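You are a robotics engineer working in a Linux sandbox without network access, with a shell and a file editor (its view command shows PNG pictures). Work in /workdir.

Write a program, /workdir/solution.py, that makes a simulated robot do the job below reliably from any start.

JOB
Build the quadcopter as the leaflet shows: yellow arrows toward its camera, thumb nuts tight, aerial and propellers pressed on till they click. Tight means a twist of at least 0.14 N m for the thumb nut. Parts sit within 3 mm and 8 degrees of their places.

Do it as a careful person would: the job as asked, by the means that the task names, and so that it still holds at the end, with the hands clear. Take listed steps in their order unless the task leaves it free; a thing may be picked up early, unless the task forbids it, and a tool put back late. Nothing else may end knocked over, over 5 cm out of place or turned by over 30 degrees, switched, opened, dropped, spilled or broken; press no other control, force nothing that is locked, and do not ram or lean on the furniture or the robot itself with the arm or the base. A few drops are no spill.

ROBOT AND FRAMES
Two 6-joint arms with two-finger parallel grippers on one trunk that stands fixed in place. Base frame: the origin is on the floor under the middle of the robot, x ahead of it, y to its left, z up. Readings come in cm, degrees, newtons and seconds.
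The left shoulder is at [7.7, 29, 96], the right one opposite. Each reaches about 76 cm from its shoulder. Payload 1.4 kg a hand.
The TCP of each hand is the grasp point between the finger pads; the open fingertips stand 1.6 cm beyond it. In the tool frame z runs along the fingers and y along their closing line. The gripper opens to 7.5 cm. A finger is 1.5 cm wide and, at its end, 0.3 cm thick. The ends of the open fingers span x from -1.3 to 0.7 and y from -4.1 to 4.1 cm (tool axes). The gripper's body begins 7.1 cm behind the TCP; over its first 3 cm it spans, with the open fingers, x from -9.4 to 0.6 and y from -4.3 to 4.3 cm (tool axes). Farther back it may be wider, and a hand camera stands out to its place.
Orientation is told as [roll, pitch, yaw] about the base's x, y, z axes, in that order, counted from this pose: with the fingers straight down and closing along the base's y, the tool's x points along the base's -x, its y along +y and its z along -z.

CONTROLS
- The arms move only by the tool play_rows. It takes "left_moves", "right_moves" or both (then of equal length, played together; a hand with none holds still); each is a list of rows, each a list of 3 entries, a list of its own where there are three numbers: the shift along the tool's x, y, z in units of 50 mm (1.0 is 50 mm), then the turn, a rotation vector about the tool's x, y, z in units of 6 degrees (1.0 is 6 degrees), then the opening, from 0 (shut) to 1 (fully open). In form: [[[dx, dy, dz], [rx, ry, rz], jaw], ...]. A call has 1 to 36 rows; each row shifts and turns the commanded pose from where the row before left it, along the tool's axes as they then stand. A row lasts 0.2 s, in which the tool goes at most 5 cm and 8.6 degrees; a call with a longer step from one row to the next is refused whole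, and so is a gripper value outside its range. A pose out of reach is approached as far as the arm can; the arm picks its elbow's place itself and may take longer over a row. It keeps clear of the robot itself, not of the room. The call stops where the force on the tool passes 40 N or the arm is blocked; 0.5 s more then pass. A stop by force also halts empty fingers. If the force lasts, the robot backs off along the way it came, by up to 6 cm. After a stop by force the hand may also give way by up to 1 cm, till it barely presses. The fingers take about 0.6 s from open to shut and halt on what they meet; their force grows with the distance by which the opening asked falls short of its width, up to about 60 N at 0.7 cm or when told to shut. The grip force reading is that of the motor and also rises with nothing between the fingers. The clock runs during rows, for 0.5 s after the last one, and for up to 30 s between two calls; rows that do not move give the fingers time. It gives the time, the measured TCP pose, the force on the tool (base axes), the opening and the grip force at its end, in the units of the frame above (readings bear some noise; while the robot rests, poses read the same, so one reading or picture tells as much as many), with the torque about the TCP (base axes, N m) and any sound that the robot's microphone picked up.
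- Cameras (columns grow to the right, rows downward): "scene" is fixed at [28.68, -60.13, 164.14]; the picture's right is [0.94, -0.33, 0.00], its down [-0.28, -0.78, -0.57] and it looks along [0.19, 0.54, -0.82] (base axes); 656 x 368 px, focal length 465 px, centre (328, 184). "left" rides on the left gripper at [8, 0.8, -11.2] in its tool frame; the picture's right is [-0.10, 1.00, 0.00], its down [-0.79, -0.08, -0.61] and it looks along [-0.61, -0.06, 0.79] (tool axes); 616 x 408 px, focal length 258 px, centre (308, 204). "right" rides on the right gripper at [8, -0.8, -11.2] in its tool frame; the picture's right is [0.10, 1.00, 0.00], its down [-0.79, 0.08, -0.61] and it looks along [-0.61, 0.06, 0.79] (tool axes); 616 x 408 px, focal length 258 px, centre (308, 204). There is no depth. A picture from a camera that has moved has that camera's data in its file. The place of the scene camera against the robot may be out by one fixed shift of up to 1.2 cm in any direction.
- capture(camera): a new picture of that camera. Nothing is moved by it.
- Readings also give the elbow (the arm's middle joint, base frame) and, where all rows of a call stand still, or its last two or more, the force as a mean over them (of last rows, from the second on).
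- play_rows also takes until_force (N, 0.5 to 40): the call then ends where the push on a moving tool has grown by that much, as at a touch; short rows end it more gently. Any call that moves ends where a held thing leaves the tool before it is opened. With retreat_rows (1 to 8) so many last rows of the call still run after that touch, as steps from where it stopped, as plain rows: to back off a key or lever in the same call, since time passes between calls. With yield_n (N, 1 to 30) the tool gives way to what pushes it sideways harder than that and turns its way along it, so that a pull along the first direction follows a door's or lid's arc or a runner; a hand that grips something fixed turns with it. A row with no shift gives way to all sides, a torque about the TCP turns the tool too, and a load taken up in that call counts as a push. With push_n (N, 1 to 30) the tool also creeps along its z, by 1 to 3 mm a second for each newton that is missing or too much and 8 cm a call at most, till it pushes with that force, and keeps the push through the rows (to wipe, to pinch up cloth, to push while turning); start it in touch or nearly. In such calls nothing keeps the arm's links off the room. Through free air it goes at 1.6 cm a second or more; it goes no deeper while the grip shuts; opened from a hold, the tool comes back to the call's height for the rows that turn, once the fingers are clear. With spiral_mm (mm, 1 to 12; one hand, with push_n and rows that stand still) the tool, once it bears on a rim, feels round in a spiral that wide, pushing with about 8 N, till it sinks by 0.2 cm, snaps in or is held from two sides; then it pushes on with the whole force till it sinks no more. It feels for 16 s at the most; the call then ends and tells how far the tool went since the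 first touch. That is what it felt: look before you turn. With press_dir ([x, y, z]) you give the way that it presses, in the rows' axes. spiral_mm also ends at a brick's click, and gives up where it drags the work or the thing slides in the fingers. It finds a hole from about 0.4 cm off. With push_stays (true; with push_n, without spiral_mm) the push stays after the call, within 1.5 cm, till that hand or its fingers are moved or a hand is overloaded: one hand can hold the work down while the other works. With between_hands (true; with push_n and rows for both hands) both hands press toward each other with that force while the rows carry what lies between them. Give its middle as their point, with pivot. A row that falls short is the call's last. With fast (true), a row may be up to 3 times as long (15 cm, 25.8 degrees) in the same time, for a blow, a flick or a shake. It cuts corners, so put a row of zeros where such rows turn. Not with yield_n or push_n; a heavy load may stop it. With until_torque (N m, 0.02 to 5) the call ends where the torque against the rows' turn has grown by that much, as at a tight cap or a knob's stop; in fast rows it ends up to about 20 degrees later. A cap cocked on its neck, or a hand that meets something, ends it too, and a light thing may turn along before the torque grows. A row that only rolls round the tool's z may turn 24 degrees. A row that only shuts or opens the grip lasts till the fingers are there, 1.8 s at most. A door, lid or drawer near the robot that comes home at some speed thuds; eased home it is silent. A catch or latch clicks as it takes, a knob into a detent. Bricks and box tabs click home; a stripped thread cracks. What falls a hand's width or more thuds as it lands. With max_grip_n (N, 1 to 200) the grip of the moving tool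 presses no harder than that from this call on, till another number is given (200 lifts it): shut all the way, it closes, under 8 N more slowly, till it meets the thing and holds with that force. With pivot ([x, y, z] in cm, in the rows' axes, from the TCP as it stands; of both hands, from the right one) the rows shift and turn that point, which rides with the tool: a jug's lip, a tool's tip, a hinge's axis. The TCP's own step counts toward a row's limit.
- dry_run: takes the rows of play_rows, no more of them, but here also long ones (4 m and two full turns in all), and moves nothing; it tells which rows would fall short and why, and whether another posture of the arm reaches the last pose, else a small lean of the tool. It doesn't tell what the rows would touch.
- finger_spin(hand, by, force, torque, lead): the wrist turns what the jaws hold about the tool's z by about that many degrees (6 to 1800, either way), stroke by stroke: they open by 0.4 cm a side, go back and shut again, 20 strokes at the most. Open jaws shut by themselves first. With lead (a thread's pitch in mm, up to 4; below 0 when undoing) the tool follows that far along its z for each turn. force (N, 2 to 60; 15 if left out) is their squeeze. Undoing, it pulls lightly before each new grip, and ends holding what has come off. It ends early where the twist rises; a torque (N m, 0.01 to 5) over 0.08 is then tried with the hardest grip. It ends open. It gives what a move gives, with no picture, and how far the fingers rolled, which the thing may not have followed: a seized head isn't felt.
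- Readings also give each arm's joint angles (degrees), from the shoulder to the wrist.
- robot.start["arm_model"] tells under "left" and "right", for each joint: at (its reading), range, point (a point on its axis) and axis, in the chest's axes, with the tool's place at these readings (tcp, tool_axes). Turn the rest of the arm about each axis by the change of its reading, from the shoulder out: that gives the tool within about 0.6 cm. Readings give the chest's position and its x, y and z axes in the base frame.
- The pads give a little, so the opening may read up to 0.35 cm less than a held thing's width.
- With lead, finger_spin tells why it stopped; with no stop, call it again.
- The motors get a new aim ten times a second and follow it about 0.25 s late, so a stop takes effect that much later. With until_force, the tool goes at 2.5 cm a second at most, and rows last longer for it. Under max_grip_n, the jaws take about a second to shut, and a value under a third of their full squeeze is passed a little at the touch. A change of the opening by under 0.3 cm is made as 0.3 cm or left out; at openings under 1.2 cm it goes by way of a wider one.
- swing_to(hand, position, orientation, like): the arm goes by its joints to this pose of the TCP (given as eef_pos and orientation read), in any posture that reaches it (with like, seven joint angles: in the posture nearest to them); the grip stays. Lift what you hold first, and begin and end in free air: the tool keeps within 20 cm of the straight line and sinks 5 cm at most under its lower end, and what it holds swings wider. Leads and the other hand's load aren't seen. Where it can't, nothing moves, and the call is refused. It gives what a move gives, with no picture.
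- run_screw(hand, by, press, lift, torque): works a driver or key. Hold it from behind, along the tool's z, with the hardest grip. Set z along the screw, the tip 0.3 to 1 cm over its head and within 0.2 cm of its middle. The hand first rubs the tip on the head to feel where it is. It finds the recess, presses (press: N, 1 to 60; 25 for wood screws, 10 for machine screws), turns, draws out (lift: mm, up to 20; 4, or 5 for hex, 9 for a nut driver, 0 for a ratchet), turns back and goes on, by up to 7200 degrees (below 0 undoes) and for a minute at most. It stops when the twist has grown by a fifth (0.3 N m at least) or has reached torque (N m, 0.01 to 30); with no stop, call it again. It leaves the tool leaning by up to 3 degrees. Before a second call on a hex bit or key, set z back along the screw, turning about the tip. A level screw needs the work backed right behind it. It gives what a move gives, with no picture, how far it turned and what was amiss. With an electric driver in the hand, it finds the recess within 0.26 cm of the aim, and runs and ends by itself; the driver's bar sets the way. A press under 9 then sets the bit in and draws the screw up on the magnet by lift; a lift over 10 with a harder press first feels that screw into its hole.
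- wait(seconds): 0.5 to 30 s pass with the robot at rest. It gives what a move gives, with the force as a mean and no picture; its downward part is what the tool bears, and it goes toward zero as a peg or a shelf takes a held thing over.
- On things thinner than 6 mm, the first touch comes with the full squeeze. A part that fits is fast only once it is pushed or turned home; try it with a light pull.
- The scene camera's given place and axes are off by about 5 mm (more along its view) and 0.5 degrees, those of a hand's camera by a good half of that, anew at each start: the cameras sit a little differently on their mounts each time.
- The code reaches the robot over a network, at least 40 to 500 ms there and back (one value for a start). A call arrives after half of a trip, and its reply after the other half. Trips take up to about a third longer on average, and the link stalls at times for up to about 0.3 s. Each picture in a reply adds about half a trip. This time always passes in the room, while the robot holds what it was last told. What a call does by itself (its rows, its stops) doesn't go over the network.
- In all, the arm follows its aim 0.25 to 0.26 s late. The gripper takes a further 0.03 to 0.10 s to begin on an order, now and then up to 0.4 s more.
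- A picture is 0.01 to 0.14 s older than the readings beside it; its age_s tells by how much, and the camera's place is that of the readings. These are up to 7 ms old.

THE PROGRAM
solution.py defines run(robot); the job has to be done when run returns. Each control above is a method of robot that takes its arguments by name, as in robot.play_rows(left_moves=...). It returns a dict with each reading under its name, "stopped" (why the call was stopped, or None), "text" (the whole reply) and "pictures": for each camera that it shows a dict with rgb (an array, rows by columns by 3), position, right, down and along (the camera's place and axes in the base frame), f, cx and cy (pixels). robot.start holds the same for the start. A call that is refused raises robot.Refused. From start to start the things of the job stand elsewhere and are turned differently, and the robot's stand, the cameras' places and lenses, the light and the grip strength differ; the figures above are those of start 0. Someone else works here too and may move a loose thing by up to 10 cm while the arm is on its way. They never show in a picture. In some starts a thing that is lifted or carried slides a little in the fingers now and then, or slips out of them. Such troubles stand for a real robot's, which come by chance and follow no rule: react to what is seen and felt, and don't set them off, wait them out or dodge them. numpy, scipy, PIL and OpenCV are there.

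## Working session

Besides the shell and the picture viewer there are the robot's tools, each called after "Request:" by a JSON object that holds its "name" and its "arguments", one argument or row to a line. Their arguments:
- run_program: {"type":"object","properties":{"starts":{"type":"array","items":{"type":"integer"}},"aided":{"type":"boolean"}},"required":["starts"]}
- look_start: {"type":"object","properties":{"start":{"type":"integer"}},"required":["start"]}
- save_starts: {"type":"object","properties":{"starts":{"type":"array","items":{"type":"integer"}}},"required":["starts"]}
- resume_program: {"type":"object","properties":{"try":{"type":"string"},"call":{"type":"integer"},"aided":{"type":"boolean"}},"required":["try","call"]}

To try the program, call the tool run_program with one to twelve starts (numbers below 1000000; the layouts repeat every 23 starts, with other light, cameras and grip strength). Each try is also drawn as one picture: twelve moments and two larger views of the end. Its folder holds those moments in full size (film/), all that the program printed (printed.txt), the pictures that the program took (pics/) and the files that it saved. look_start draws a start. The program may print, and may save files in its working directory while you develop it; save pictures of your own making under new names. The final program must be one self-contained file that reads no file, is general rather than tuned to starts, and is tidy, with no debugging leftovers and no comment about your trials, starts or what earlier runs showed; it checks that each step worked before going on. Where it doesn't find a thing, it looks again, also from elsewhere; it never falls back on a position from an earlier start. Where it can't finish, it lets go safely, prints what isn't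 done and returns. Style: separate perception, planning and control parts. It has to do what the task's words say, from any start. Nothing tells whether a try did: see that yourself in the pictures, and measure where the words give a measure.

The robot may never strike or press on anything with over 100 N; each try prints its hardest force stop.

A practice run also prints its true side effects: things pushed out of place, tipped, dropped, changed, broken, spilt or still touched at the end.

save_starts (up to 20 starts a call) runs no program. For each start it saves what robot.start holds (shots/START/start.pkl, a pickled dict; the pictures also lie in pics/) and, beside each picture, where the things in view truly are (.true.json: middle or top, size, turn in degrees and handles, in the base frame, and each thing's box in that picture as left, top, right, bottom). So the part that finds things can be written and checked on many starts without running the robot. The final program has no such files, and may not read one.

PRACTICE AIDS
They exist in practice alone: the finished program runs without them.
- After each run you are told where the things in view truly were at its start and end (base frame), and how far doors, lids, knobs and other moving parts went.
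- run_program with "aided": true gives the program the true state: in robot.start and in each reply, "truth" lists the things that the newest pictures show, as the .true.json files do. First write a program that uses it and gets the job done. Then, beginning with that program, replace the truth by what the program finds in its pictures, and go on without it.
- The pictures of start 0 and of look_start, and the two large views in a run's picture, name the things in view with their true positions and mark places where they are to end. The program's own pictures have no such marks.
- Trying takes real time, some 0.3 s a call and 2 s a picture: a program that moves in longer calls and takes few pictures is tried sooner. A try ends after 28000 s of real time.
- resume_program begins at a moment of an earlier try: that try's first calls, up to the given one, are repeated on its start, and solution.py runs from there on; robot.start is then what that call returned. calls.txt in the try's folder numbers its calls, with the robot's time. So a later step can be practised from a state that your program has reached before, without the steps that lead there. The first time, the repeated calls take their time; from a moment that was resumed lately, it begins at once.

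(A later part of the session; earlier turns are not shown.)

```bash
cd /workdir && cat src/10_geometry.py src/20_parts.py
```

```text
"""Builds the quadcopter of the leaflet with two arms and their hand cameras.

Lengths are in cm and angles in radians unless a name says otherwise. A pose is a 4 x 4 matrix in
the robot's base frame.
"""
import functools
import itertools
import math

import cv2
import numpy as np
from scipy import ndimage
from scipy.spatial import ConvexHull
from scipy.spatial.transform import Rotation

# ======================================================================================== geometry

X, Y, Z = np.eye(3)
rad = np.radians
norm = np.linalg.norm


def unit(v):
    return v / np.maximum(norm(v, axis=-1, keepdims=True), 1e-9)


def wrap(angle):
    return (angle + np.pi) % (2 * np.pi) - np.pi


def skew(v):
    s = np.zeros(np.shape(v)[:-1] + (3, 3))
    s[..., 0, 1], s[..., 0, 2], s[..., 1, 2] = -v[..., 2], v[..., 1], -v[..., 0]
    return s - np.swapaxes(s, -1, -2)


def pose(rotation=np.eye(3), position=(0, 0, 0)):
    rotation, position = np.asarray(rotation, float), np.asarray(position, float)
    t = np.zeros(np.broadcast_shapes(rotation.shape[:-2], position.shape[:-1]) + (4, 4))
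    t[..., :3, :3], t[..., :3, 3], t[..., 3, 3] = rotation, position, 1
    return t


def shift(x=0.0, y=0.0, z=0.0):
    return pose(position=np.stack(np.broadcast_arrays(x, y, z), -1))


def turn(axis, angle, about=(0, 0, 0)):
    """The pose that turns about the unit vector axis through the point about."""
    k, a = skew(np.asarray(axis, float)), np.asarray(angle, float)[..., None, None]
    r = np.eye(3) + np.sin(a) * k + (1 - np.cos(a)) * (k @ k)
    about = np.asarray(about, float)
    return pose(r, about - (r @ about[..., None])[..., 0])


def inverse(t):
    r = np.swapaxes(t[..., :3, :3], -1, -2)
    return pose(r, -(r @ t[..., :3, 3:])[..., 0])


def apply(t, points):
    points = np.asarray(points, float)
    if points.ndim == 1:
        return t[..., :3, :3] @ points + t[..., :3, 3]
    return points @ np.swapaxes(t[..., :3, :3], -1, -2) + t[..., None, :3, 3]


def rotvec(r):
    return Rotation.from_matrix(r[..., :3, :3]).as_rotvec()


def nudge(step):
    """The pose of a shift step[:3] and a rotation vector step[3:]."""
    return pose(Rotation.from_rotvec(step[3:]).as_matrix(), step[:3])


def offset(a, b):
    """The step for which a @ nudge(step) is b."""
    d = inverse(a) @ b
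    return np.r_[d[:3, 3], rotvec(d)]


def adjoint(t):
    """Maps a small step in the axes of pose t to the same motion in the base frame."""
    r = t[:3, :3]
    return np.block([[r, skew(t[:3, 3]) @ r], [np.zeros((3, 3)), r]])


def moved(t, by):
    return pose(position=by) @ t


def heading(v):
    return np.arctan2(v[..., 1], v[..., 0])


def angle_between(a, b):
    return np.arccos(np.clip(np.sum(unit(a) * unit(b), -1), -1, 1))


def blend(a, b, count):
    """Poses at equal steps after a, up to b."""
    share = np.arange(1, count + 1)[:, None] / count
    spin = Rotation.from_rotvec(share * rotvec(a[:3, :3].T @ b[:3, :3])).as_matrix()
    return pose(a[:3, :3] @ spin, a[:3, 3] + share * (b[:3, 3] - a[:3, 3]))


class Solid:
    """A convex solid of one material; top names another material for its upper face."""

    def __init__(self, corners, material, top=None):
        self.corners, self.material, self.top = np.asarray(corners, float), material, top

    def placed(self, t):
        return Solid(apply(t, self.corners), self.material, self.top)


def box(xs, ys, zs, material, top=None):
    return Solid(list(itertools.product(xs, ys, zs)), material, top)


def lathe(profile, material, top=None, at=(0, 0), sides=20):
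    """A round solid about an upright axis, from (radius, height) pairs."""
    a = np.arange(sides) * 2 * np.pi / sides
    grow = 2 / (1 + math.cos(math.pi / sides))
    rings = [np.c_[at[0] + r * grow * np.cos(a), at[1] + r * grow * np.sin(a), np.full(sides, z)]
             for r, z in profile]
    return Solid(np.vstack(rings), material, top)


def rod(radius, zs, material, top=None, at=(0, 0), sides=20):
    return lathe([(radius, z) for z in zs], material, top, at, sides)


def prism(outline, zs, material):
    return Solid([(x, y, z) for x, y in outline for z in zs], material)


class Shape:
    """A rigid union of convex solids, with points along its edges and on its faces."""

    def __init__(self, solids, spacing=0.22):
        self.solids, self.spacing = solids, spacing
        planes, materials, self.starts, edges, skin = [], [], [], [], []
        for solid in solids:
            first = len(planes)
            self.starts.append(first)
            hull = ConvexHull(solid.corners)
            same = np.abs(hull.equations[:, None] - hull.equations).max(-1) < 1e-4
            kept, face = np.unique(same.argmax(1), return_inverse=True)
            planes += list(hull.equations[kept])
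            materials += [MATERIALS.index(solid.top if solid.top and plane[2] > 0.95 else solid.material)
                          for plane in hull.equations[kept]]
            edges += self._edge_points(hull, face + first)
            skin += self._face_points(hull, face + first)
        planes, edges, skin = np.array(planes), np.vstack(edges), np.vstack(skin)
        self.normals, self.levels, self.materials = planes[:, :3], -planes[:, 3], np.array(materials)
        self.corners = np.vstack([solid.corners for solid in solids])
        self.low, self.high = self.corners.min(0), self.corners.max(0)
        self.middle = (self.low + self.high) / 2
        self.radius = norm(self.corners - self.middle, axis=1).max()
        edges = edges[self.depth(edges[:, :3]) < 0.02]
        self.edge_points, self.edge_tangents = edges[:, :3], edges[:, 3:6]
        self.edge_faces, self.edge_lengths = edges[:, 6:8].astype(int), edges[:, 8]
        a, b = self.edge_faces.T
        self.edge_creases = (np.sum(self.normals[a] * self.normals[b], 1) < 0.65) | (self.materials[a] != self.materials[b])
        faces = skin[:, 3].astype(int)
        bare = self.depth(skin[:, :3] + 0.02 * self.normals[faces]) < 0
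        self.skin_points, self.skin_faces = skin[bare, :3], faces[bare]
        cloud = np.vstack([self.corners, self.edge_points, self.skin_points])
        self.cloud = cloud[np.unique(np.round(cloud / 0.3), axis=0, return_index=True)[1]]

    def _edge_points(self, hull, face):
        out = []
        for i, (corners, neighbours) in enumerate(zip(hull.simplices, hull.neighbors)):
            for k, j in enumerate(neighbours):
                if face[i] < face[j]:
                    a, b = hull.points[np.delete(corners, k)]
                    length = norm(b - a)
                    n = max(1, round(length / self.spacing))
                    along = a + (np.arange(n)[:, None] + 0.5) / n * (b - a)
                    out.append(np.c_[along, np.tile([*(b - a) / length, face[i], face[j], length / n], (n, 1))])
        return out

    def _face_points(self, hull, face):
        a, b, c = np.swapaxes(hull.points[hull.simplices], 0, 1)
        area = np.cumsum(norm(np.cross(b - a, c - a), axis=1) / 2)
        k = np.arange(max(4, int(area[-1] / (1.3 * self.spacing) ** 2))) + 0.5
        i = np.searchsorted(area, k / len(k) * area[-1])
        s, t = np.sqrt(k * 0.7548777 % 1)[:, None], (k * 0.5698403 % 1)[:, None]
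        return [np.c_[a[i] * (1 - s) + s * (b[i] * (1 - t) + c[i] * t), face[i]]]

    def depth(self, points):
        """How far points lie inside the shape; outside, at most their distance, negated."""
        outside = np.maximum.reduceat(points @ self.normals.T - self.levels, self.starts, axis=-1)
        return -outside.min(-1)

    def cast(self, origin, directions):
        """The range and the face at which rays from origin meet the shape (inf, -1 if they miss)."""
        ranges, faces = np.full(len(directions), np.inf), np.full(len(directions), -1)
        origins = np.broadcast_to(origin, directions.shape)
        ends = (np.stack([self.low, self.high])[:, None] - origins) / (directions + 1e-12)
        near = np.flatnonzero(ends.min(0).max(1) <= ends.max(0).min(1))
        if len(near):
            rate = directions[near].astype(np.float32) @ self.normals.T.astype(np.float32) + 1e-12
            room = self.levels - (origin if np.ndim(origin) == 1 else origin[near]) @ self.normals.T
            reach = room.astype(np.float32) / rate
            entries = np.where(rate < 0, reach, -np.inf)
            enter = np.maximum.reduceat(entries, self.starts, axis=1)
            leave = np.minimum.reduceat(np.where(rate > 0, reach, np.inf), self.starts, axis=1)
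            first = np.where((enter <= leave) & (enter > 0), enter, np.inf).min(1)
            ranges[near] = first
            faces[near] = np.where(np.isfinite(first), (entries == first[:, None]).argmax(1), -1)
        return ranges, faces


# =========================================================================================== parts

# Each material's colour relative to the mat's: hue and its spread, range of saturation, range of lightness.
COLOURS = {"mat": (0, 0, (0, 0), (0.55, 1.25)), "white": (40, 10, (0.09, 0.17), (0.5, 1.8)),
           "dark": (10, 60, (0, 0.1), (0, 0.52)), "red": (0, 5, (0.6, 2), (0.08, 0.85)),
           "orange": (20, 5, (0.7, 1.6), (0.2, 1.25)), "yellow": (52, 9, (0.4, 1.2), (0.2, 1.5)),
           "green": (143, 12, (0.25, 0.9), (0.08, 0.8)), "blue": (223, 8, (0.4, 1.2), (0.12, 1.1)),
           "wood": (33, 4, (0.28, 0.48), (0.6, 1.4))}
MATERIALS = [*COLOURS, "mixed"]
MAT, WHITE, MIXED = (MATERIALS.index(name) for name in ("mat", "white", "mixed"))
MAT_TOP = 75.0
CORNERS = [(1, 1), (1, -1), (-1, -1), (-1, 1)]

PLATE_TOP, POST_PITCH, POST_TOP = 1.6, 3.0, 4.6
ARM_THICK, BOARD_THICK, SPACER_TALL, NUT_TALL = 0.95, 0.24, 2.1, 1.1
MOTOR_OUT, BELL_TOP, SHAFT_TOP = 8.82, 2.36, 3.22
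SOCKET_BACK, SOCKET_TOP, AERIAL_PIN = 1.2, 2.8, 1.1


def hole(height, at=(0, 0), material="dark"):
    """The mouth of a bore, as a spot on the face that it opens in."""
    return rod(0.3, (height - 0.01, height + 0.01), material, at=at, sides=10)


def board_solids(material):
    outline = [(a * x, b * y) for a, b in CORNERS for x, y in ((4.11, 3.82), (3.82, 4.11))]
    holes = [hole(BOARD_THICK, (a * POST_PITCH, b * POST_PITCH), "mixed") for a, b in CORNERS]
    return [prism(outline, (0, BOARD_THICK), material)] + holes


def arrow(tail, tip, half_width, height):
    return prism([(tail, -half_width), (tail, half_width), (tip, 0)], (height - 0.01, height + 0.01), "yellow")


def mat_solids():
    """The mat on its wooden board. Origin: the middle of its top."""
    return [box((-19, 19), (-44, 44), (-0.6, -0.05), "wood"), box((-18.47, 18.47), (-43.48, 43.48), (-0.05, 0), "mat")]


def base_solids():
    """Origin: the middle of the plate's top; x points to the camera."""
    solids = [box((-4.1, 4.1), (-4.1, 4.1), (-0.2, 0), "dark"), box((-3.9, 4.5), (-2.27, 2.27), (-1.6, -0.2), "mixed"),
              box((4.48, 6.31), (-0.95, 0.95), (0.15, 1.97), "yellow"),
              rod(0.6, (6.31, 7.16), "dark", sides=12).placed(shift(z=1.15) @ turn(Y, np.pi / 2))]
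    for a, b in CORNERS:
        post = (a * POST_PITCH, b * POST_PITCH)
        solids += [rod(0.24, (0, 3.2), "dark", at=post, sides=8),
                   lathe([(0.24, 3.2), (0.24, POST_TOP - 0.1), (0.17, POST_TOP)], "mixed", at=post, sides=8),
                   lathe([(0.19, 0), (0.19, 0.65), (0.1, 0.9)], "mixed", at=(a * 1.55, b * 1.55), sides=8)]
    return solids


def arm_solids(colour):
    """Origin: the lower mouth of the hole for the post; x points to the motor."""
    motor = (MOTOR_OUT, 0)
    return [box((-2.92, 1.12), (-0.81, 0.81), (0, ARM_THICK), colour), box((1.12, MOTOR_OUT), (-0.78, 0.78), (0, 0.85), colour),
            box((2.2, 7.5), (-0.34, 0.34), (0.85, 1.1), "mixed"), box((4.43, 5.21), (-0.81, 0.81), (-0.05, 1.13), "dark"),
            rod(1.59, (0, 0.78), colour, at=motor), rod(1.36, (0.78, BELL_TOP), "mixed", at=motor),
            rod(0.27, (BELL_TOP, SHAFT_TOP), "mixed", at=motor, sides=8),
            lathe([(0.7, -1.6), (0.85, 0)], "dark", at=motor, sides=12),
            hole(ARM_THICK, material="mixed"), hole(ARM_THICK, (-2.06, 0), "mixed")]


def power_board_solids():
    """Origin: the middle of the underside; x points along the arrow."""
    capacitors = [rod(0.45, (BOARD_THICK, 1.66), "dark", "white", at=(-3.07, y), sides=12) for y in (-0.7, 0.7)]
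    heat_sink = box((-1.68, 1.68), (-1.61, 1.61), (BOARD_THICK, 1.43), "mixed")
    return board_solids("green") + capacitors + [heat_sink, arrow(2.65, 3.92, 0.78, BOARD_THICK)]


def deck_solids():
    """Origin: the middle of the underside; x points along the arrow."""
    block = Solid([(a * (2.5 - inset), b * (1.5 - inset), z) for a, b in CORNERS
                   for inset, z in ((0, BOARD_THICK), (0, 1.48), (0.2, 1.68))], "dark")
    socket = rod(0.76, (1.68, SOCKET_TOP), "mixed", "white", at=(-SOCKET_BACK, 0), sides=16)
    return board_solids("dark") + [block, socket, hole(SOCKET_TOP, (-SOCKET_BACK, 0)), arrow(0.78, 2.29, 1.07, 1.68)]


def ring_solids(radius, height, material):
    """Origin: the middle of the underside."""
    return [rod(radius, (0, height), material), hole(0), hole(height)]


def aerial_solids():
    """Origin: the tip of the pin; z points to the head."""
    return [lathe([(0.15, 0), (0.27, 0.2), (0.27, AERIAL_PIN)], "mixed", sides=8), rod(0.62, (AERIAL_PIN, 1.8), "dark", sides=12),
            rod(0.3, (1.8, 5.29), "dark", sides=8), lathe([(1.9, 5.29), (1.9, 6.37), (1.52, 6.78)], "white")]


def propeller_solids(colour, pitch):
    """Origin: the mouth of the bore; x runs along the blades."""
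    a = np.arange(14) * 2 * np.pi / 14
    rim = np.c_[3.2 * np.cos(a), 0.85 * np.sin(a), 0 * a]
    blade = Solid(np.vstack([rim, [(1.6 * u, 0, 0.11 * v) for u, v in CORNERS]]), colour)
    blade = blade.placed(shift(3.13, 0, 0.54) @ turn(X, pitch))
    hub = lathe([(0.785, 0), (0.785, 1.25), (0.65, 1.75), (0.4, 2.0)], colour, sides=12)
    return [hub, hole(0), blade, blade.placed(turn(Z, np.pi))]


def finger_solids(side):
    """In the tool's axes, with the jaws shut. Each section is (z, least x, inner y, outer y)."""
    sections = [(1.55, -0.55, 0, 0.22), (-0.9, -2.4, 0, 0.6), (-5.2, -6.6, 0.35, 2.33), (-6.9, -8, 0.45, 2.3)]
    rings = [[(x, side * y, z) for x in (least, 0.6) for y in (inner, outer)] for z, least, inner, outer in sections]
    return [Solid(a + b, "dark") for a, b in zip(rings, rings[1:])]


FINGERS = [Shape(finger_solids(side)) for side in (1, -1)]
PALM = Shape([box((-9.4, 0.6), (-4.3, 4.3), (-9, -7.1), "dark"), box((-8.5, 0.6), (-3.9, 3.9), (-7.1, -6), "dark"),
              rod(3, (-15, -9), "dark", at=(-4.4, 0), sides=8)])


def settled(shape, down, weight_at):
    """The pose in which a shape comes to lie on the mat when it is put there with this side down."""
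    planes, down = ConvexHull(shape.corners).equations, np.asarray(down, float)
    for _ in range(8):
        down = planes[np.argmax(planes[:, :3] @ down / -(planes[:, :3] @ weight_at + planes[:, 3])), :3]
    lean = pose(Rotation.align_vectors([-Z], [down])[0].as_matrix())
    middle = apply(lean, shape.middle)
    return moved(lean, [-middle[0], -middle[1], MAT_TOP - apply(lean, shape.corners)[:, 2].min()])


class Kind:
    """One sort of part: its shape, its telling colour, and the ways in which it may lie.

    Its symmetries are the turns that leave it as it is; round parts may also spin about their z.
    """

    def __init__(self, name, solids, colour, count, downs, weight_at=None, symmetries=(), is_round=False):
        self.name, self.shape, self.colour, self.count = name, Shape(solids), MATERIALS.index(colour), count
        self.weight_at = self.shape.middle if weight_at is None else np.array(weight_at, float)
        self.rests = [settled(self.shape, down, self.weight_at) for down in downs]
        self.symmetries, self.is_round = np.array([np.eye(4), *symmetries]), is_round

    def gap(self, a, b):
        """How far apart the middles of two poses are, and the least turn between them in degrees."""
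        twins = a @ self.symmetries
        turns = angle_between(twins[:, :3, 2], b[:3, 2]) if self.is_round else norm(rotvec(inverse(twins) @ b), axis=1)
        return norm(apply(a, self.shape.middle) - apply(b, self.shape.middle)), np.degrees(turns.min())

    def alike(self, a, b, distance, degrees):
        if norm(a[:3, 3] - b[:3, 3]) > distance + 2 * self.shape.radius:
            return False
        apart, turned = self.gap(a, b)
        return apart < distance and turned < degrees


def ring_kind(name, radius, height, colour):
    flip = turn(X, np.pi, (0, 0, height / 2))
    return Kind(name, ring_solids(radius, height, colour), colour, 4, [-Z, X], symmetries=[flip], is_round=True)


MAT_SHAPE = Shape(mat_solids(), spacing=1.0)
BASE = Kind("base plate", base_solids(), "dark", 1, [-Z])
ORANGE_ARM, BLUE_ARM = (Kind(colour + " motor arm", arm_solids(colour), colour, 2, [-Z, Y, -Y, Z], (6.3, 0, 0.8))
                        for colour in ("orange", "blue"))
POWER_BOARD = Kind("power board", power_board_solids(), "green", 1, [-Z, Z], (0, 0, 0.4))
DECK = Kind("controller deck", deck_solids(), "dark", 1, [-Z, Z], (0, 0, 0.5))
SPACER = ring_kind("spacer", 0.635, SPACER_TALL, "red")
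NUT = ring_kind("thumb nut", 1.05, NUT_TALL, "yellow")
AERIAL = Kind("aerial", aerial_solids(), "dark", 1, [X, Z], (0, 0, 4.8), is_round=True)
GREEN_PROPELLER, WHITE_PROPELLER = (
    Kind(colour + " propeller", propeller_solids(colour, pitch), colour, 2, [-Z, Y], (0, 0, 0.7), [turn(Z, np.pi)])
    for colour, pitch in (("green", -0.31), ("white", 0.31)))
LOOSE_KINDS = [POWER_BOARD, ORANGE_ARM, BLUE_ARM, DECK, GREEN_PROPELLER, NUT, SPACER, AERIAL, WHITE_PROPELLER]
for _kind in (ORANGE_ARM, BLUE_ARM):
    _kind.rests.append(shift(-ORANGE_ARM.shape.middle[0], 0, MAT_TOP + PLATE_TOP))
```

```bash
cd /workdir && cat src/30_kinematics.py src/40_views.py src/45_fit.py
```

```text
# ====================================================================================== kinematics

SIDES = ("left", "right")
FINGERS_DOWN = np.diag([-1.0, 1.0, -1.0])
MOVING_JOINTS = [0, 1, 3, 4, 5, 6]


def read_pose(reply, side):
    spin = Rotation.from_euler("xyz", reply[side + "_orientation"], degrees=True).as_matrix()
    return pose(spin @ FINGERS_DOWN, reply[side + "_eef_pos"])


def read_joints(reply, side):
    return rad(reply[side + "_joint angles"])[MOVING_JOINTS]


def lens_pose(picture):
    axes = np.array([picture["right"], picture["down"], picture["along"]]).T
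    return pose(Rotation.from_matrix(axes).as_matrix(), picture["position"])


class Chain:
    """One arm's joints, and the calibration that leads from its readings to where it truly is.

    The calibration holds six joint offsets, the give of four joints under the hand's weight, and the
    steps from the stated to the true place of the camera on the hand and of the arm in the room.
    """
    STRETCHED = rad([0, 90, 0, 0, 90, 0])
    USUAL = np.r_[np.zeros(6), rad([0.008, 0.0, 0.035, 0.04]), np.zeros(12)]
    SPREAD = np.r_[rad([1, 1.5, 1.5, 2.5, 2, 2]), rad([0.01, 0.01, 0.03, 0.04]),
                   [0.25] * 3, rad([0.3] * 3), [0.8] * 3, rad([1.0] * 3)]

    def __init__(self, start, side):
        model = start["arm_model"][side]
        chest = pose(np.array(start["chest axes"]).T, start["chest position"])
        self.side, self.sign = side, 1 if side == "left" else -1
        self.rest = rad(model["at"])[MOVING_JOINTS]
        self.limits = rad(model["range"])[MOVING_JOINTS]
        self.points = apply(chest, np.array(model["point"])[MOVING_JOINTS])
        self.axes = unit(np.array(model["axis"])[MOVING_JOINTS] @ chest[:3, :3].T)
        self.tool = chest @ pose(Rotation.from_matrix(np.array(model["tool_axes"]).T).as_matrix(), model["tcp"])
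        self.mount = inverse(read_pose(start, side)) @ lens_pose(start["pictures"][side])
        self.calibration = self.USUAL.copy()
        tool, points, _ = self.forward(self.STRETCHED)
        self.foot = np.r_[points[0, :2], points[1, 2]]
        upper, fore = points[2] - points[1], points[3] - points[2]
        wrist = np.array([points[4, 0], points[5, 1], points[5, 2]])
        self.lengths = points[1, 0] - points[0, 0], norm(upper), norm(fore), wrist[0] - points[3, 0]
        self.crook = math.atan2(fore[2], fore[0])
        self.wrist = apply(inverse(tool), wrist)

    def forward(self, joints):
        """The tool's pose, and a point on and the direction of each joint's axis."""
        t, points, axes = np.eye(4), [], []
        for i in range(6):
            t = t @ turn(self.axes[i], joints[..., i] - self.rest[i], self.points[i])
            points.append(apply(t, self.points[i]))
            axes.append(t[..., :3, :3] @ self.axes[i])
        return t @ self.tool, np.stack(points, -2), np.stack(axes, -2)

    def _solve(self, tool):
        """Joint angles for tool poses, and how much longer the arm could stretch there."""
        step, upper, fore, hand = self.lengths
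        wrist = apply(tool, self.wrist) - self.foot
        swing = heading(wrist)
        r = turn(Z, -swing)[..., :3, :3] @ tool[..., :3, :3]
        pitch = np.arctan2(-r[..., 2, 2], r[..., 0, 2])
        side = np.arcsin(np.clip(r[..., 1, 2], -1, 1))
        roll = np.arctan2(-r[..., 1, 0], r[..., 1, 1])
        out = np.hypot(wrist[..., 0], wrist[..., 1]) - step - hand * np.cos(pitch)
        up = wrist[..., 2] + hand * np.sin(pitch)
        span = np.hypot(out, up)
        bend = np.arccos(np.clip((span ** 2 - upper ** 2 - fore ** 2) / (2 * upper * fore), -1, 1))
        shoulder = np.arctan2(out, up) - np.arctan2(fore * np.sin(bend), upper + fore * np.cos(bend))
        elbow = bend + self.crook
        joints = np.stack([-self.sign * swing, shoulder, elbow, wrap(pitch + np.pi / 2 - shoulder - elbow),
                           np.pi / 2 + self.sign * side, self.sign * roll], -1)
        return joints, upper + fore - span

    def _loads(self, joints):
        """The lever of the hand's weight about the four joints that give under it."""
        tool, points, axes = self.forward(joints)
        lever = apply(tool, [-3, 0, -9])[..., None, :] - points
        return np.sum(axes * np.cross(lever, -Z), -1)[..., 1:5]

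    def slack(self, joints):
        """True joint angles less the read ones."""
        error = np.zeros(np.shape(joints)) + self.calibration[:6]
        error[..., 1:5] += self.calibration[6:10] * self._loads(joints)
        return error

    def joints_for(self, tool):
        """The joint readings at which the tool truly has these poses, and the room left to the
        nearest limit, in cm at the tool (below 0: out of reach)."""
        true, spare = self._solve(inverse(self.placement()) @ tool)
        joints = true - self.slack(true)
        to_limit = np.minimum(joints - self.limits[:, 0], self.limits[:, 1] - joints).min(-1)
        to_straight = joints[..., 2] - self.crook - rad(12)
        return joints, np.minimum(np.minimum(spare - 0.25, 10 * to_straight), 20 * to_limit)

    def true_tool(self, joints):
        return self.placement() @ self.forward(joints + self.slack(joints))[0]

    def corrected(self, read, joints):
        """The true pose of the tool when it reads so."""
        return self.true_tool(joints) @ inverse(self.forward(joints)[0]) @ read

    def true_mount(self):
        return self.mount @ nudge(self.calibration[10:16])

    def placement(self):
        return shift(*self.foot) @ nudge(self.calibration[16:]) @ shift(*-self.foot)

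    def sensitivity(self, joints):
        """The motion of the tool in the base frame for each value of the calibration."""
        _, points, axes = self.forward(joints + self.slack(joints))
        motion = adjoint(self.placement()) @ np.hstack([np.cross(points, axes), axes]).T
        whole = adjoint(self.placement() @ shift(*self.foot))
        return np.hstack([motion, motion[:, 1:5] * self._loads(joints), np.zeros((6, 6)), whole])


class Stance:
    """One arm at rest: its readings, and where its tool and its lens truly are.

    The fix is the small step in the tool's axes that pictures have shown beyond the calibration.
    """

    def __init__(self, chain, read, joints, width):
        self.chain, self.side, self.read, self.joints, self.width = chain, chain.side, read, joints, width
        self.fix = np.eye(4)
        self.refresh()

    def refresh(self):
        self.tool = self.chain.corrected(self.read, self.joints) @ self.fix
        self.lens = self.tool @ self.chain.true_mount()

    def tool_rates(self):
        return self.chain.sensitivity(self.joints)

    def lens_rates(self):
        rates = self.tool_rates()
        rates[:, 10:16] = adjoint(self.lens)
        return rates


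# ============================================================================ perception: pictures

@functools.cache
def material_table():
    """How likely each material is, for every colour in steps of 1/36 of the mat's."""
    red, green, blue = (np.indices((64, 64, 64), np.float32).reshape(3, -1) + 0.5) / 36
    lightness = (red + green + blue) / 3
    tint = ((2 * red - green - blue) / 6 ** 0.5 + 1j * (green - blue) / 2 ** 0.5) / (lightness + 0.15)
    noise, table = 0.02 + 0.012 / (lightness + 0.1), []
    for hue, spread, saturations, lightnesses in COLOURS.values():
        turned = tint * np.exp(-1j * rad(hue))
        nearest = np.clip(turned.real, *saturations)
        misfit = (((turned.real - nearest) / (noise + 0.2 * saturations[0])) ** 2
                  + (turned.imag / (noise + rad(spread) * nearest)) ** 2
                  + ((lightness - np.clip(lightness, *lightnesses)) / 0.06) ** 2)
        table.append((1 + misfit / 4) ** -2)
    table = np.array(table + [0 * lightness], np.float32)
    return (table / (table.sum(0) + 0.05)).T.copy()


def shares(colours, materials):
    """How likely it is that colours, relative to the mat's, are of these materials."""
    steps = np.minimum(colours * 36, 63).astype(np.int32)
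    return material_table()[steps[..., 0] * 4096 + steps[..., 1] * 64 + steps[..., 2], materials]


class View:
    """A picture from a hand's camera, with the stances of both arms when it was taken."""

    def __init__(self, picture, side, stances):
        self.rgb, self.side, self.stances, self.stance = picture["rgb"], side, stances, stances[side]
        self.focal, self.centre = picture["f"], np.array([picture["cx"], picture["cy"]]) - 0.5
        self.size = np.array(self.rgb.shape[1::-1])
        self.mat_colour = np.array([160, 172, 188], np.float32)

    @property
    def eye(self):
        return self.stance.lens[:3, 3]

    def refresh(self):
        for stance in self.stances.values():
            stance.refresh()

    def project(self, points):
        """The pixels of points and their distances along the view."""
        local = (points - self.eye) @ self.stance.lens[:3, :3]
        return self.centre + self.focal * local[..., :2] / np.maximum(local[..., 2:], 0.5), local[..., 2]

    def rays(self, pixels):
        flat = (np.asarray(pixels, float) - self.centre) / self.focal
        return unit(np.concatenate([flat, np.ones_like(flat[..., :1])], -1) @ self.stance.lens[:3, :3].T)

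    def on_level(self, pixels, height):
        rays = self.rays(pixels)
        return self.eye + rays * ((height - self.eye[2]) / np.minimum(rays[..., 2], -1e-3))[..., None]

    def covers(self, pixels, border=2):
        return np.all((pixels > border) & (pixels < self.size - 1 - border), -1)

    def pixel_rates(self, points):
        """The change of the pixels of points with their motion (n x 2 x 3)."""
        axes = self.stance.lens[:3, :3]
        local = (points - self.eye) @ axes
        depth = np.maximum(local[:, 2], 0.5)
        rates = np.zeros((len(points), 2, 3))
        rates[:, 0, 0] = rates[:, 1, 1] = 1
        rates[:, :, 2] = -local[:, :2] / depth[:, None]
        return rates @ axes.T * (self.focal / depth)[:, None, None]

    def colours(self, pixels):
        """The colours at rows of pixels, relative to the mat's."""
        found = cv2.remap(self.rgb, pixels.astype(np.float32), None, cv2.INTER_LINEAR, borderMode=cv2.BORDER_REPLICATE)
        return found / self.mat_colour

    def clear_of_hand(self):
        """A mask of the pixels that the camera's own hand can't cover."""
        mask = np.full(self.rgb.shape[:2], 255, np.uint8)
        outline = np.array([[-73, -49], [77, -49], [207, 86], [172, 204], [-158, 204], [-193, 91]]) + self.centre
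        return cv2.fillPoly(mask, [outline.astype(np.int32)], 0)


class Unknowns:
    """What a least-squares fit may change: bodies with their beliefs, stances and calibrations.

    A belief is a pose, and the information on a step from it.
    """
    FIX_SPREAD = np.r_[[0.1] * 3, rad([0.2] * 3)]

    def __init__(self, beliefs, stances, chains):
        self.beliefs, self.stances, self.chains = beliefs, list(dict.fromkeys(stances)), chains
        self.slots, self.size, self.information = {}, 0, None
        for thing in [*beliefs, *self.stances, *chains]:
            width = len(Chain.USUAL) if isinstance(thing, Chain) else 6
            self.slots[thing], self.size = slice(self.size, self.size + width), self.size + width

    def rates(self, links):
        """The motion for each unknown, from pairs of a thing and the motion for each of its values."""
        rates = np.zeros((6, self.size))
        for thing, rate in links:
            if thing in self.slots:
                rates[:, self.slots[thing]] += rate
        return rates

    def priors(self):
        for body, (mean, information) in self.beliefs.items():
            yield body, information, offset(body.pose, mean)
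        for stance in self.stances:
            yield stance, np.diag(self.FIX_SPREAD ** -2), offset(stance.fix, np.eye(4))
        for chain in self.chains:
            yield chain, np.diag(Chain.SPREAD ** -2), Chain.USUAL - chain.calibration

    def solve(self, normal, right):
        """Adds what is believed to the normal equations, and makes the step that they ask for."""
        for thing, information, way in self.priors():
            normal[self.slots[thing], self.slots[thing]] += information
            right[self.slots[thing]] += information @ way
        self.information, step = normal, np.linalg.solve(normal, right)
        for body in self.beliefs:
            body.pose = body.pose @ nudge(step[self.slots[body]])
        for chain in self.chains:
            chain.calibration += step[self.slots[chain]]
        for stance in self.stances:
            stance.fix = stance.fix @ nudge(step[self.slots[stance]])
            stance.refresh()
        return step

    def spread(self, body):
        """The covariance of a step from the body's fitted pose."""
        return np.linalg.inv(self.information)[self.slots[body], self.slots[body]]


def match_features(views):
    """Follows small features from picture to picture: rows of (view, feature, column, row)."""
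    finder, found = cv2.SIFT_create(1200, contrastThreshold=0.02), []
    for view in views:
        keys, marks = finder.detectAndCompute(cv2.cvtColor(view.rgb, cv2.COLOR_RGB2GRAY), view.clear_of_hand())
        found.append((np.array([key.pt for key in keys]) - 0.25, np.sqrt(marks / marks.sum(1, keepdims=True))))
    leader = {}

    def root(key):
        while leader.setdefault(key, key) != key:
            key = leader[key]
        return key

    for i, j in itertools.combinations(range(len(views)), 2):
        likeness = found[i][1] @ found[j][1].T
        best = likeness.argmax(1)
        second, first = np.sqrt(np.maximum(2 - 2 * np.partition(likeness, -2, axis=1)[:, -2:], 0)).T
        a = np.flatnonzero((first < 0.75 * second) & (likeness.argmax(0)[best] == np.arange(len(best))))
        rays_a, rays_b = views[i].rays(found[i][0][a]), views[j].rays(found[j][0][best[a]])
        across = np.cross(unit(views[j].eye - views[i].eye), rays_a)
        a = a[np.abs(np.sum(across * rays_b, 1)) < 0.15]
        if len(a) < 12:
            continue
        flat = [(found[k][0][rows] - views[k].centre) / views[k].focal for k, rows in ((i, a), (j, best[a]))]
        essential, agree = cv2.findEssentialMat(*flat, np.eye(3), cv2.USAC_ACCURATE, 0.999, 1 / views[i].focal)
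        if essential is not None and agree.sum() >= 12:
            for k in a[agree.ravel() > 0]:
                leader[root((i, k))] = root((j, best[k]))
    tracks = {}
    for key in list(leader):
        tracks.setdefault(root(key), []).append(key)
    tracks = [t for t in tracks.values() if len({i for i, _ in t}) == len(t)]
    return np.array([(i, n, *found[i][0][k]) for n, track in enumerate(tracks) for i, k in track])


def calibrate_on_features(views, chains):
    """Finds the arms' calibration that lets the rays to each matched feature meet."""
    rows = match_features(views)
    which, track, pixels = rows[:, 0].astype(int), rows[:, 1].astype(int), rows[:, 2:]
    groups = [np.flatnonzero(which == i) for i in range(len(views))]
    per_track = functools.partial(np.add.reduceat, indices=np.flatnonzero(np.diff(track, prepend=-1)))
    rays, eyes = np.zeros((2, len(rows), 3))
    for view, group in zip(views, groups):
        rays[group], eyes[group] = view.rays(pixels[group]), view.eye
    across = 1.003 * np.eye(3) - rays[:, :, None] * rays[:, None]
    points = np.linalg.solve(per_track(across), per_track(across @ (eyes + 50 * rays)[..., None]))[..., 0]
    unknowns = Unknowns({}, [view.stance for view in views], list(chains.values()))
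    for tolerance in np.maximum(25 * 0.8 ** np.arange(22), 0.8):
        by_point, by_unknown = np.zeros((len(rows), 2, 3)), np.zeros((len(rows), 2, unknowns.size + 1))
        for view, group in zip(views, groups):
            at, stance = points[track[group]], view.stance
            seen, depths = view.project(at)
            misses = pixels[group] - seen
            weights = ((depths > 5) / np.hypot(tolerance, norm(misses, axis=1)))[:, None, None]
            by_point[group] = rates = view.pixel_rates(at) * weights
            motions = unknowns.rates([(stance, adjoint(stance.tool)), (stance.chain, stance.lens_rates())])
            by_unknown[group] = np.concatenate([np.concatenate([-rates, rates @ skew(at)], 2) @ motions, misses[..., None] * weights], 2)
        own, shared = (per_track(np.swapaxes(by_point, 1, 2) @ other) for other in (by_point, by_unknown))
        solved = np.linalg.solve(own * (1 + 1e-4 * np.eye(3)) + 1e-4 * np.eye(3), shared)
        flat, shared_flat, solved_flat = (a.reshape(-1, unknowns.size + 1) for a in (by_unknown, shared, solved))
        system = flat.T @ flat - shared_flat.T @ solved_flat
        points += solved[..., -1] - solved[..., :-1] @ unknowns.solve(system[:-1, :-1], system[:-1, -1])


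# ======================================================================= perception: fitting shapes

class Body:
    """A shape in the scene. Its pose is in the base frame, or in the tool's if a hand carries it."""

    def __init__(self, shape, at, carrier=None, kind=None):
        self.shape, self.pose, self.carrier, self.kind = shape, at, carrier, kind

    @property
    def middle(self):
        return apply(self.pose, self.shape.middle)

    def belief(self, shift_spread, turn_spread):
        """That the body's middle is about where it is, and the body turned about as it is."""
        about_middle = adjoint(shift(*-self.shape.middle))
        information = np.diag(np.r_[[shift_spread] * 3, [rad(turn_spread)] * 3] ** -2.0)
        return self.pose, about_middle.T @ information @ about_middle

    def seen_at(self, view):
        return view.stances[self.carrier].tool @ self.pose if self.carrier else self.pose


def hand_bodies(stance):
    fingers = [Body(shape, shift(y=side * stance.width / 2), stance.side) for shape, side in zip(FINGERS, (1, -1))]
    return fingers + [Body(PALM, np.eye(4), stance.side)]


class Stage:
    """The bodies that one view may show, the hands among them, for casting its rays."""

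    def __init__(self, view, bodies):
        self.view = view
        self.bodies = list(bodies) + [body for stance in view.stances.values() for body in hand_bodies(stance)]
        self.poses = np.array([body.seen_at(view) for body in self.bodies])
        towards = np.array([apply(at, body.shape.middle) for at, body in zip(self.poses, self.bodies)]) - view.eye
        self.distances, self.bearings = norm(towards, axis=1), unit(towards)
        self.radii = np.array([body.shape.radius for body in self.bodies])
        share = self.radii / self.distances
        self.cones = np.where(share < 1, np.sqrt(np.maximum(1 - share ** 2, 0)), -1)

    def cast(self, pixels, farthest=np.inf, without=None):
        """For the rays through pixels: the range, the body's number, the material and the normal met."""
        rays, count = self.view.rays(pixels), len(pixels)
        ranges, met = np.full(count, np.inf), np.full(count, -1)
        materials, normals = np.zeros(count, int), np.tile(Z, (count, 1))
        within = (rays @ self.bearings.T >= self.cones) & (self.distances - self.radii < farthest)
        for k in np.flatnonzero(within.any(0)):
            if self.bodies[k] is without:
                continue
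            rows, shape, at = np.flatnonzero(within[:, k]), self.bodies[k].shape, self.poses[k]
            found, faces = shape.cast(apply(inverse(at), self.view.eye), rays[rows] @ at[:3, :3])
            nearer = found < ranges[rows]
            rows, faces = rows[nearer], faces[nearer]
            ranges[rows], met[rows] = found[nearer], k
            materials[rows], normals[rows] = shape.materials[faces], shape.normals[faces] @ at[:3, :3].T
        return ranges, met, materials, normals


class Outline:
    """Points on the edges of a body that a view shows, and where across them the picture has an edge."""
    STEP = 0.5

    def __init__(self, stage, body, reach):
        view, shape = stage.view, body.shape
        number = stage.bodies.index(body)
        at = stage.poses[number]
        self.view, self.body = view, body
        self.offsets = np.arange(-reach, reach + 0.01, self.STEP)
        facing = (shape.normals @ apply(inverse(at), view.eye) > shape.levels)[shape.edge_faces]
        rows = np.flatnonzero((facing[:, 0] != facing[:, 1]) | (facing[:, 0] & shape.edge_creases))
        pixels, depths = view.project(apply(at, shape.edge_points[rows]))
        rows = rows[view.covers(pixels, 3) & (depths > 3)]
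        self.rows = rows[:0]
        if len(rows) < 4:
            return
        points = apply(at, shape.edge_points[rows])
        along = (view.pixel_rates(points) @ (shape.edge_tangents[rows] @ at[:3, :3].T)[..., None])[..., 0]
        covered = np.cumsum(np.minimum(norm(along, axis=1) * shape.edge_lengths[rows], 2.5))
        spacing = max(2.5, covered[-1] / 400)
        picked = np.flatnonzero(np.diff(np.floor(covered / spacing), prepend=0) > 0)
        rows, points, across = rows[picked], points[picked], unit(along[picked, ::-1] * [1, -1])
        pixels, distances = view.project(points)[0], norm(points - view.eye, axis=1)
        flanks = stage.cast(np.vstack([pixels - 0.9 * across, pixels + 0.9 * across]))
        ranges, met, materials, normals = [np.stack(np.split(values, 2)) for values in flanks]
        own = (met == number) & (np.abs(ranges - distances) < 0.15 + 0.02 * distances)
        hidden = (met != number) & (ranges < distances - 0.3)
        plain = (materials[0] == materials[1]) & (np.sum(normals[0] * normals[1], 1) > 0.8)
        shown = own.any(0) & ~hidden.any(0) & ~plain
        self.rows, self.pixels, self.across = rows[shown], pixels[shown], across[shown]
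        self.materials = materials[:, shown]
        if len(self.rows):
            self._measure()

    def _measure(self):
        """Finds the colour steps across the edges, and rates them by the materials on their two sides."""
        reach = self.offsets[-1] + 1.5
        line = np.arange(-reach, reach + 0.01, self.STEP)
        colours = self.view.colours(self.pixels[:, None] + line[:, None] * self.across[:, None])
        size = norm(colours[:, 5:-1] - colours[:, 1:-5], axis=2)
        before, here, after = size[:, :-2], size[:, 1:-1], size[:, 2:]
        bend = np.minimum(before - 2 * here + after, -1e-6)
        self.places = self.offsets[1:-1] + self.STEP * np.clip((before - after) / (2 * bend), -1, 1)
        first, second = [shares(colours, materials[:, None]) for materials in self.materials]
        self.clear = self.materials[0] != self.materials[1]
        contrast = np.clip((first - second)[:, 1:-7] - (first - second)[:, 7:-1], 0.04, 1)
        alike = np.where(self.materials[0, :, None] == MIXED, 0.4, 0.6 * first[:, 1:-7] * first[:, 7:-1])
        self.ratings = ((here >= before) & (here > after)) * here ** 2 / (here ** 2 + 0.2 ** 2)
        self.ratings *= np.where(self.clear[:, None], contrast, alike)

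    def misses(self, tolerance):
        """The body's edge points, how far the picture's edges lie from them, and the trust in each."""
        points = apply(self.body.seen_at(self.view), self.body.shape.edge_points[self.rows])
        drift = np.sum((self.view.project(points)[0] - self.pixels) * self.across, 1)
        gaps = self.places - drift[:, None]
        shares = self.ratings * np.exp(-0.5 * (gaps / tolerance) ** 2)
        total = shares.sum(1)
        return points, np.sum(shares * gaps, 1) / (total + 1e-9), total / (total + 0.15)

    def equations(self, tolerance):
        """Normal equations for a small motion of the body against the lens, in the base frame."""
        points, gaps, trust = self.misses(tolerance)
        pull = np.sum(self.view.pixel_rates(points) * self.across[..., None], 1)
        rates = np.hstack([pull, np.cross(points, pull)])
        weighted = rates.T * trust * np.where(self.clear, 1, 0.3) / max(tolerance, 0.8) ** 2
        return weighted @ rates, weighted @ gaps


class Fit:
    """Moves the unknowns till the edges of the free bodies and the marks lie on those of the pictures."""

    def __init__(self, views, bodies, unknowns, marks=()):
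        self.views, self.bodies, self.unknowns = views, bodies, unknowns
        self.marks = list(dict.fromkeys([*unknowns.beliefs, *marks]))
        self.outlines = []

    def run(self, *reaches):
        """Each reach is how many pixels from the expected edges one round searches."""
        for reach in reaches:
            stages = [Stage(view, self.bodies) for view in self.views]
            outlines = [Outline(stage, body, reach) for stage in stages for body in self.marks]
            self.outlines = [outline for outline in outlines if len(outline.rows) >= 4]
            for tolerance in np.geomspace(reach / 2, max(reach / 8, 0.7), 5):
                self._step(tolerance)
        return self

    def _rates(self, outline):
        """The motion of an outline's body against the lens, for each unknown."""
        view, body = outline.view, outline.body
        links = [(view.stance, -adjoint(view.stance.tool)), (body, adjoint(body.seen_at(view)))]
        if body.carrier:
            links.append((view.stances[body.carrier], adjoint(view.stances[body.carrier].tool)))
        if self.unknowns.chains:
            links.append((view.stance.chain, -view.stance.lens_rates()))
            if body.carrier:
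                links.append((view.stances[body.carrier].chain, view.stances[body.carrier].tool_rates()))
        return self.unknowns.rates(links)

    def _step(self, tolerance):
        normal, right = np.zeros((self.unknowns.size,) * 2), np.zeros(self.unknowns.size)
        for outline in self.outlines:
            (square, pull), rates = outline.equations(tolerance), self._rates(outline)
            used = np.flatnonzero(rates.any(0))
            normal[np.ix_(used, used)] += rates[:, used].T @ square @ rates[:, used]
            right += rates.T @ pull
        self.unknowns.solve(normal, right)
```

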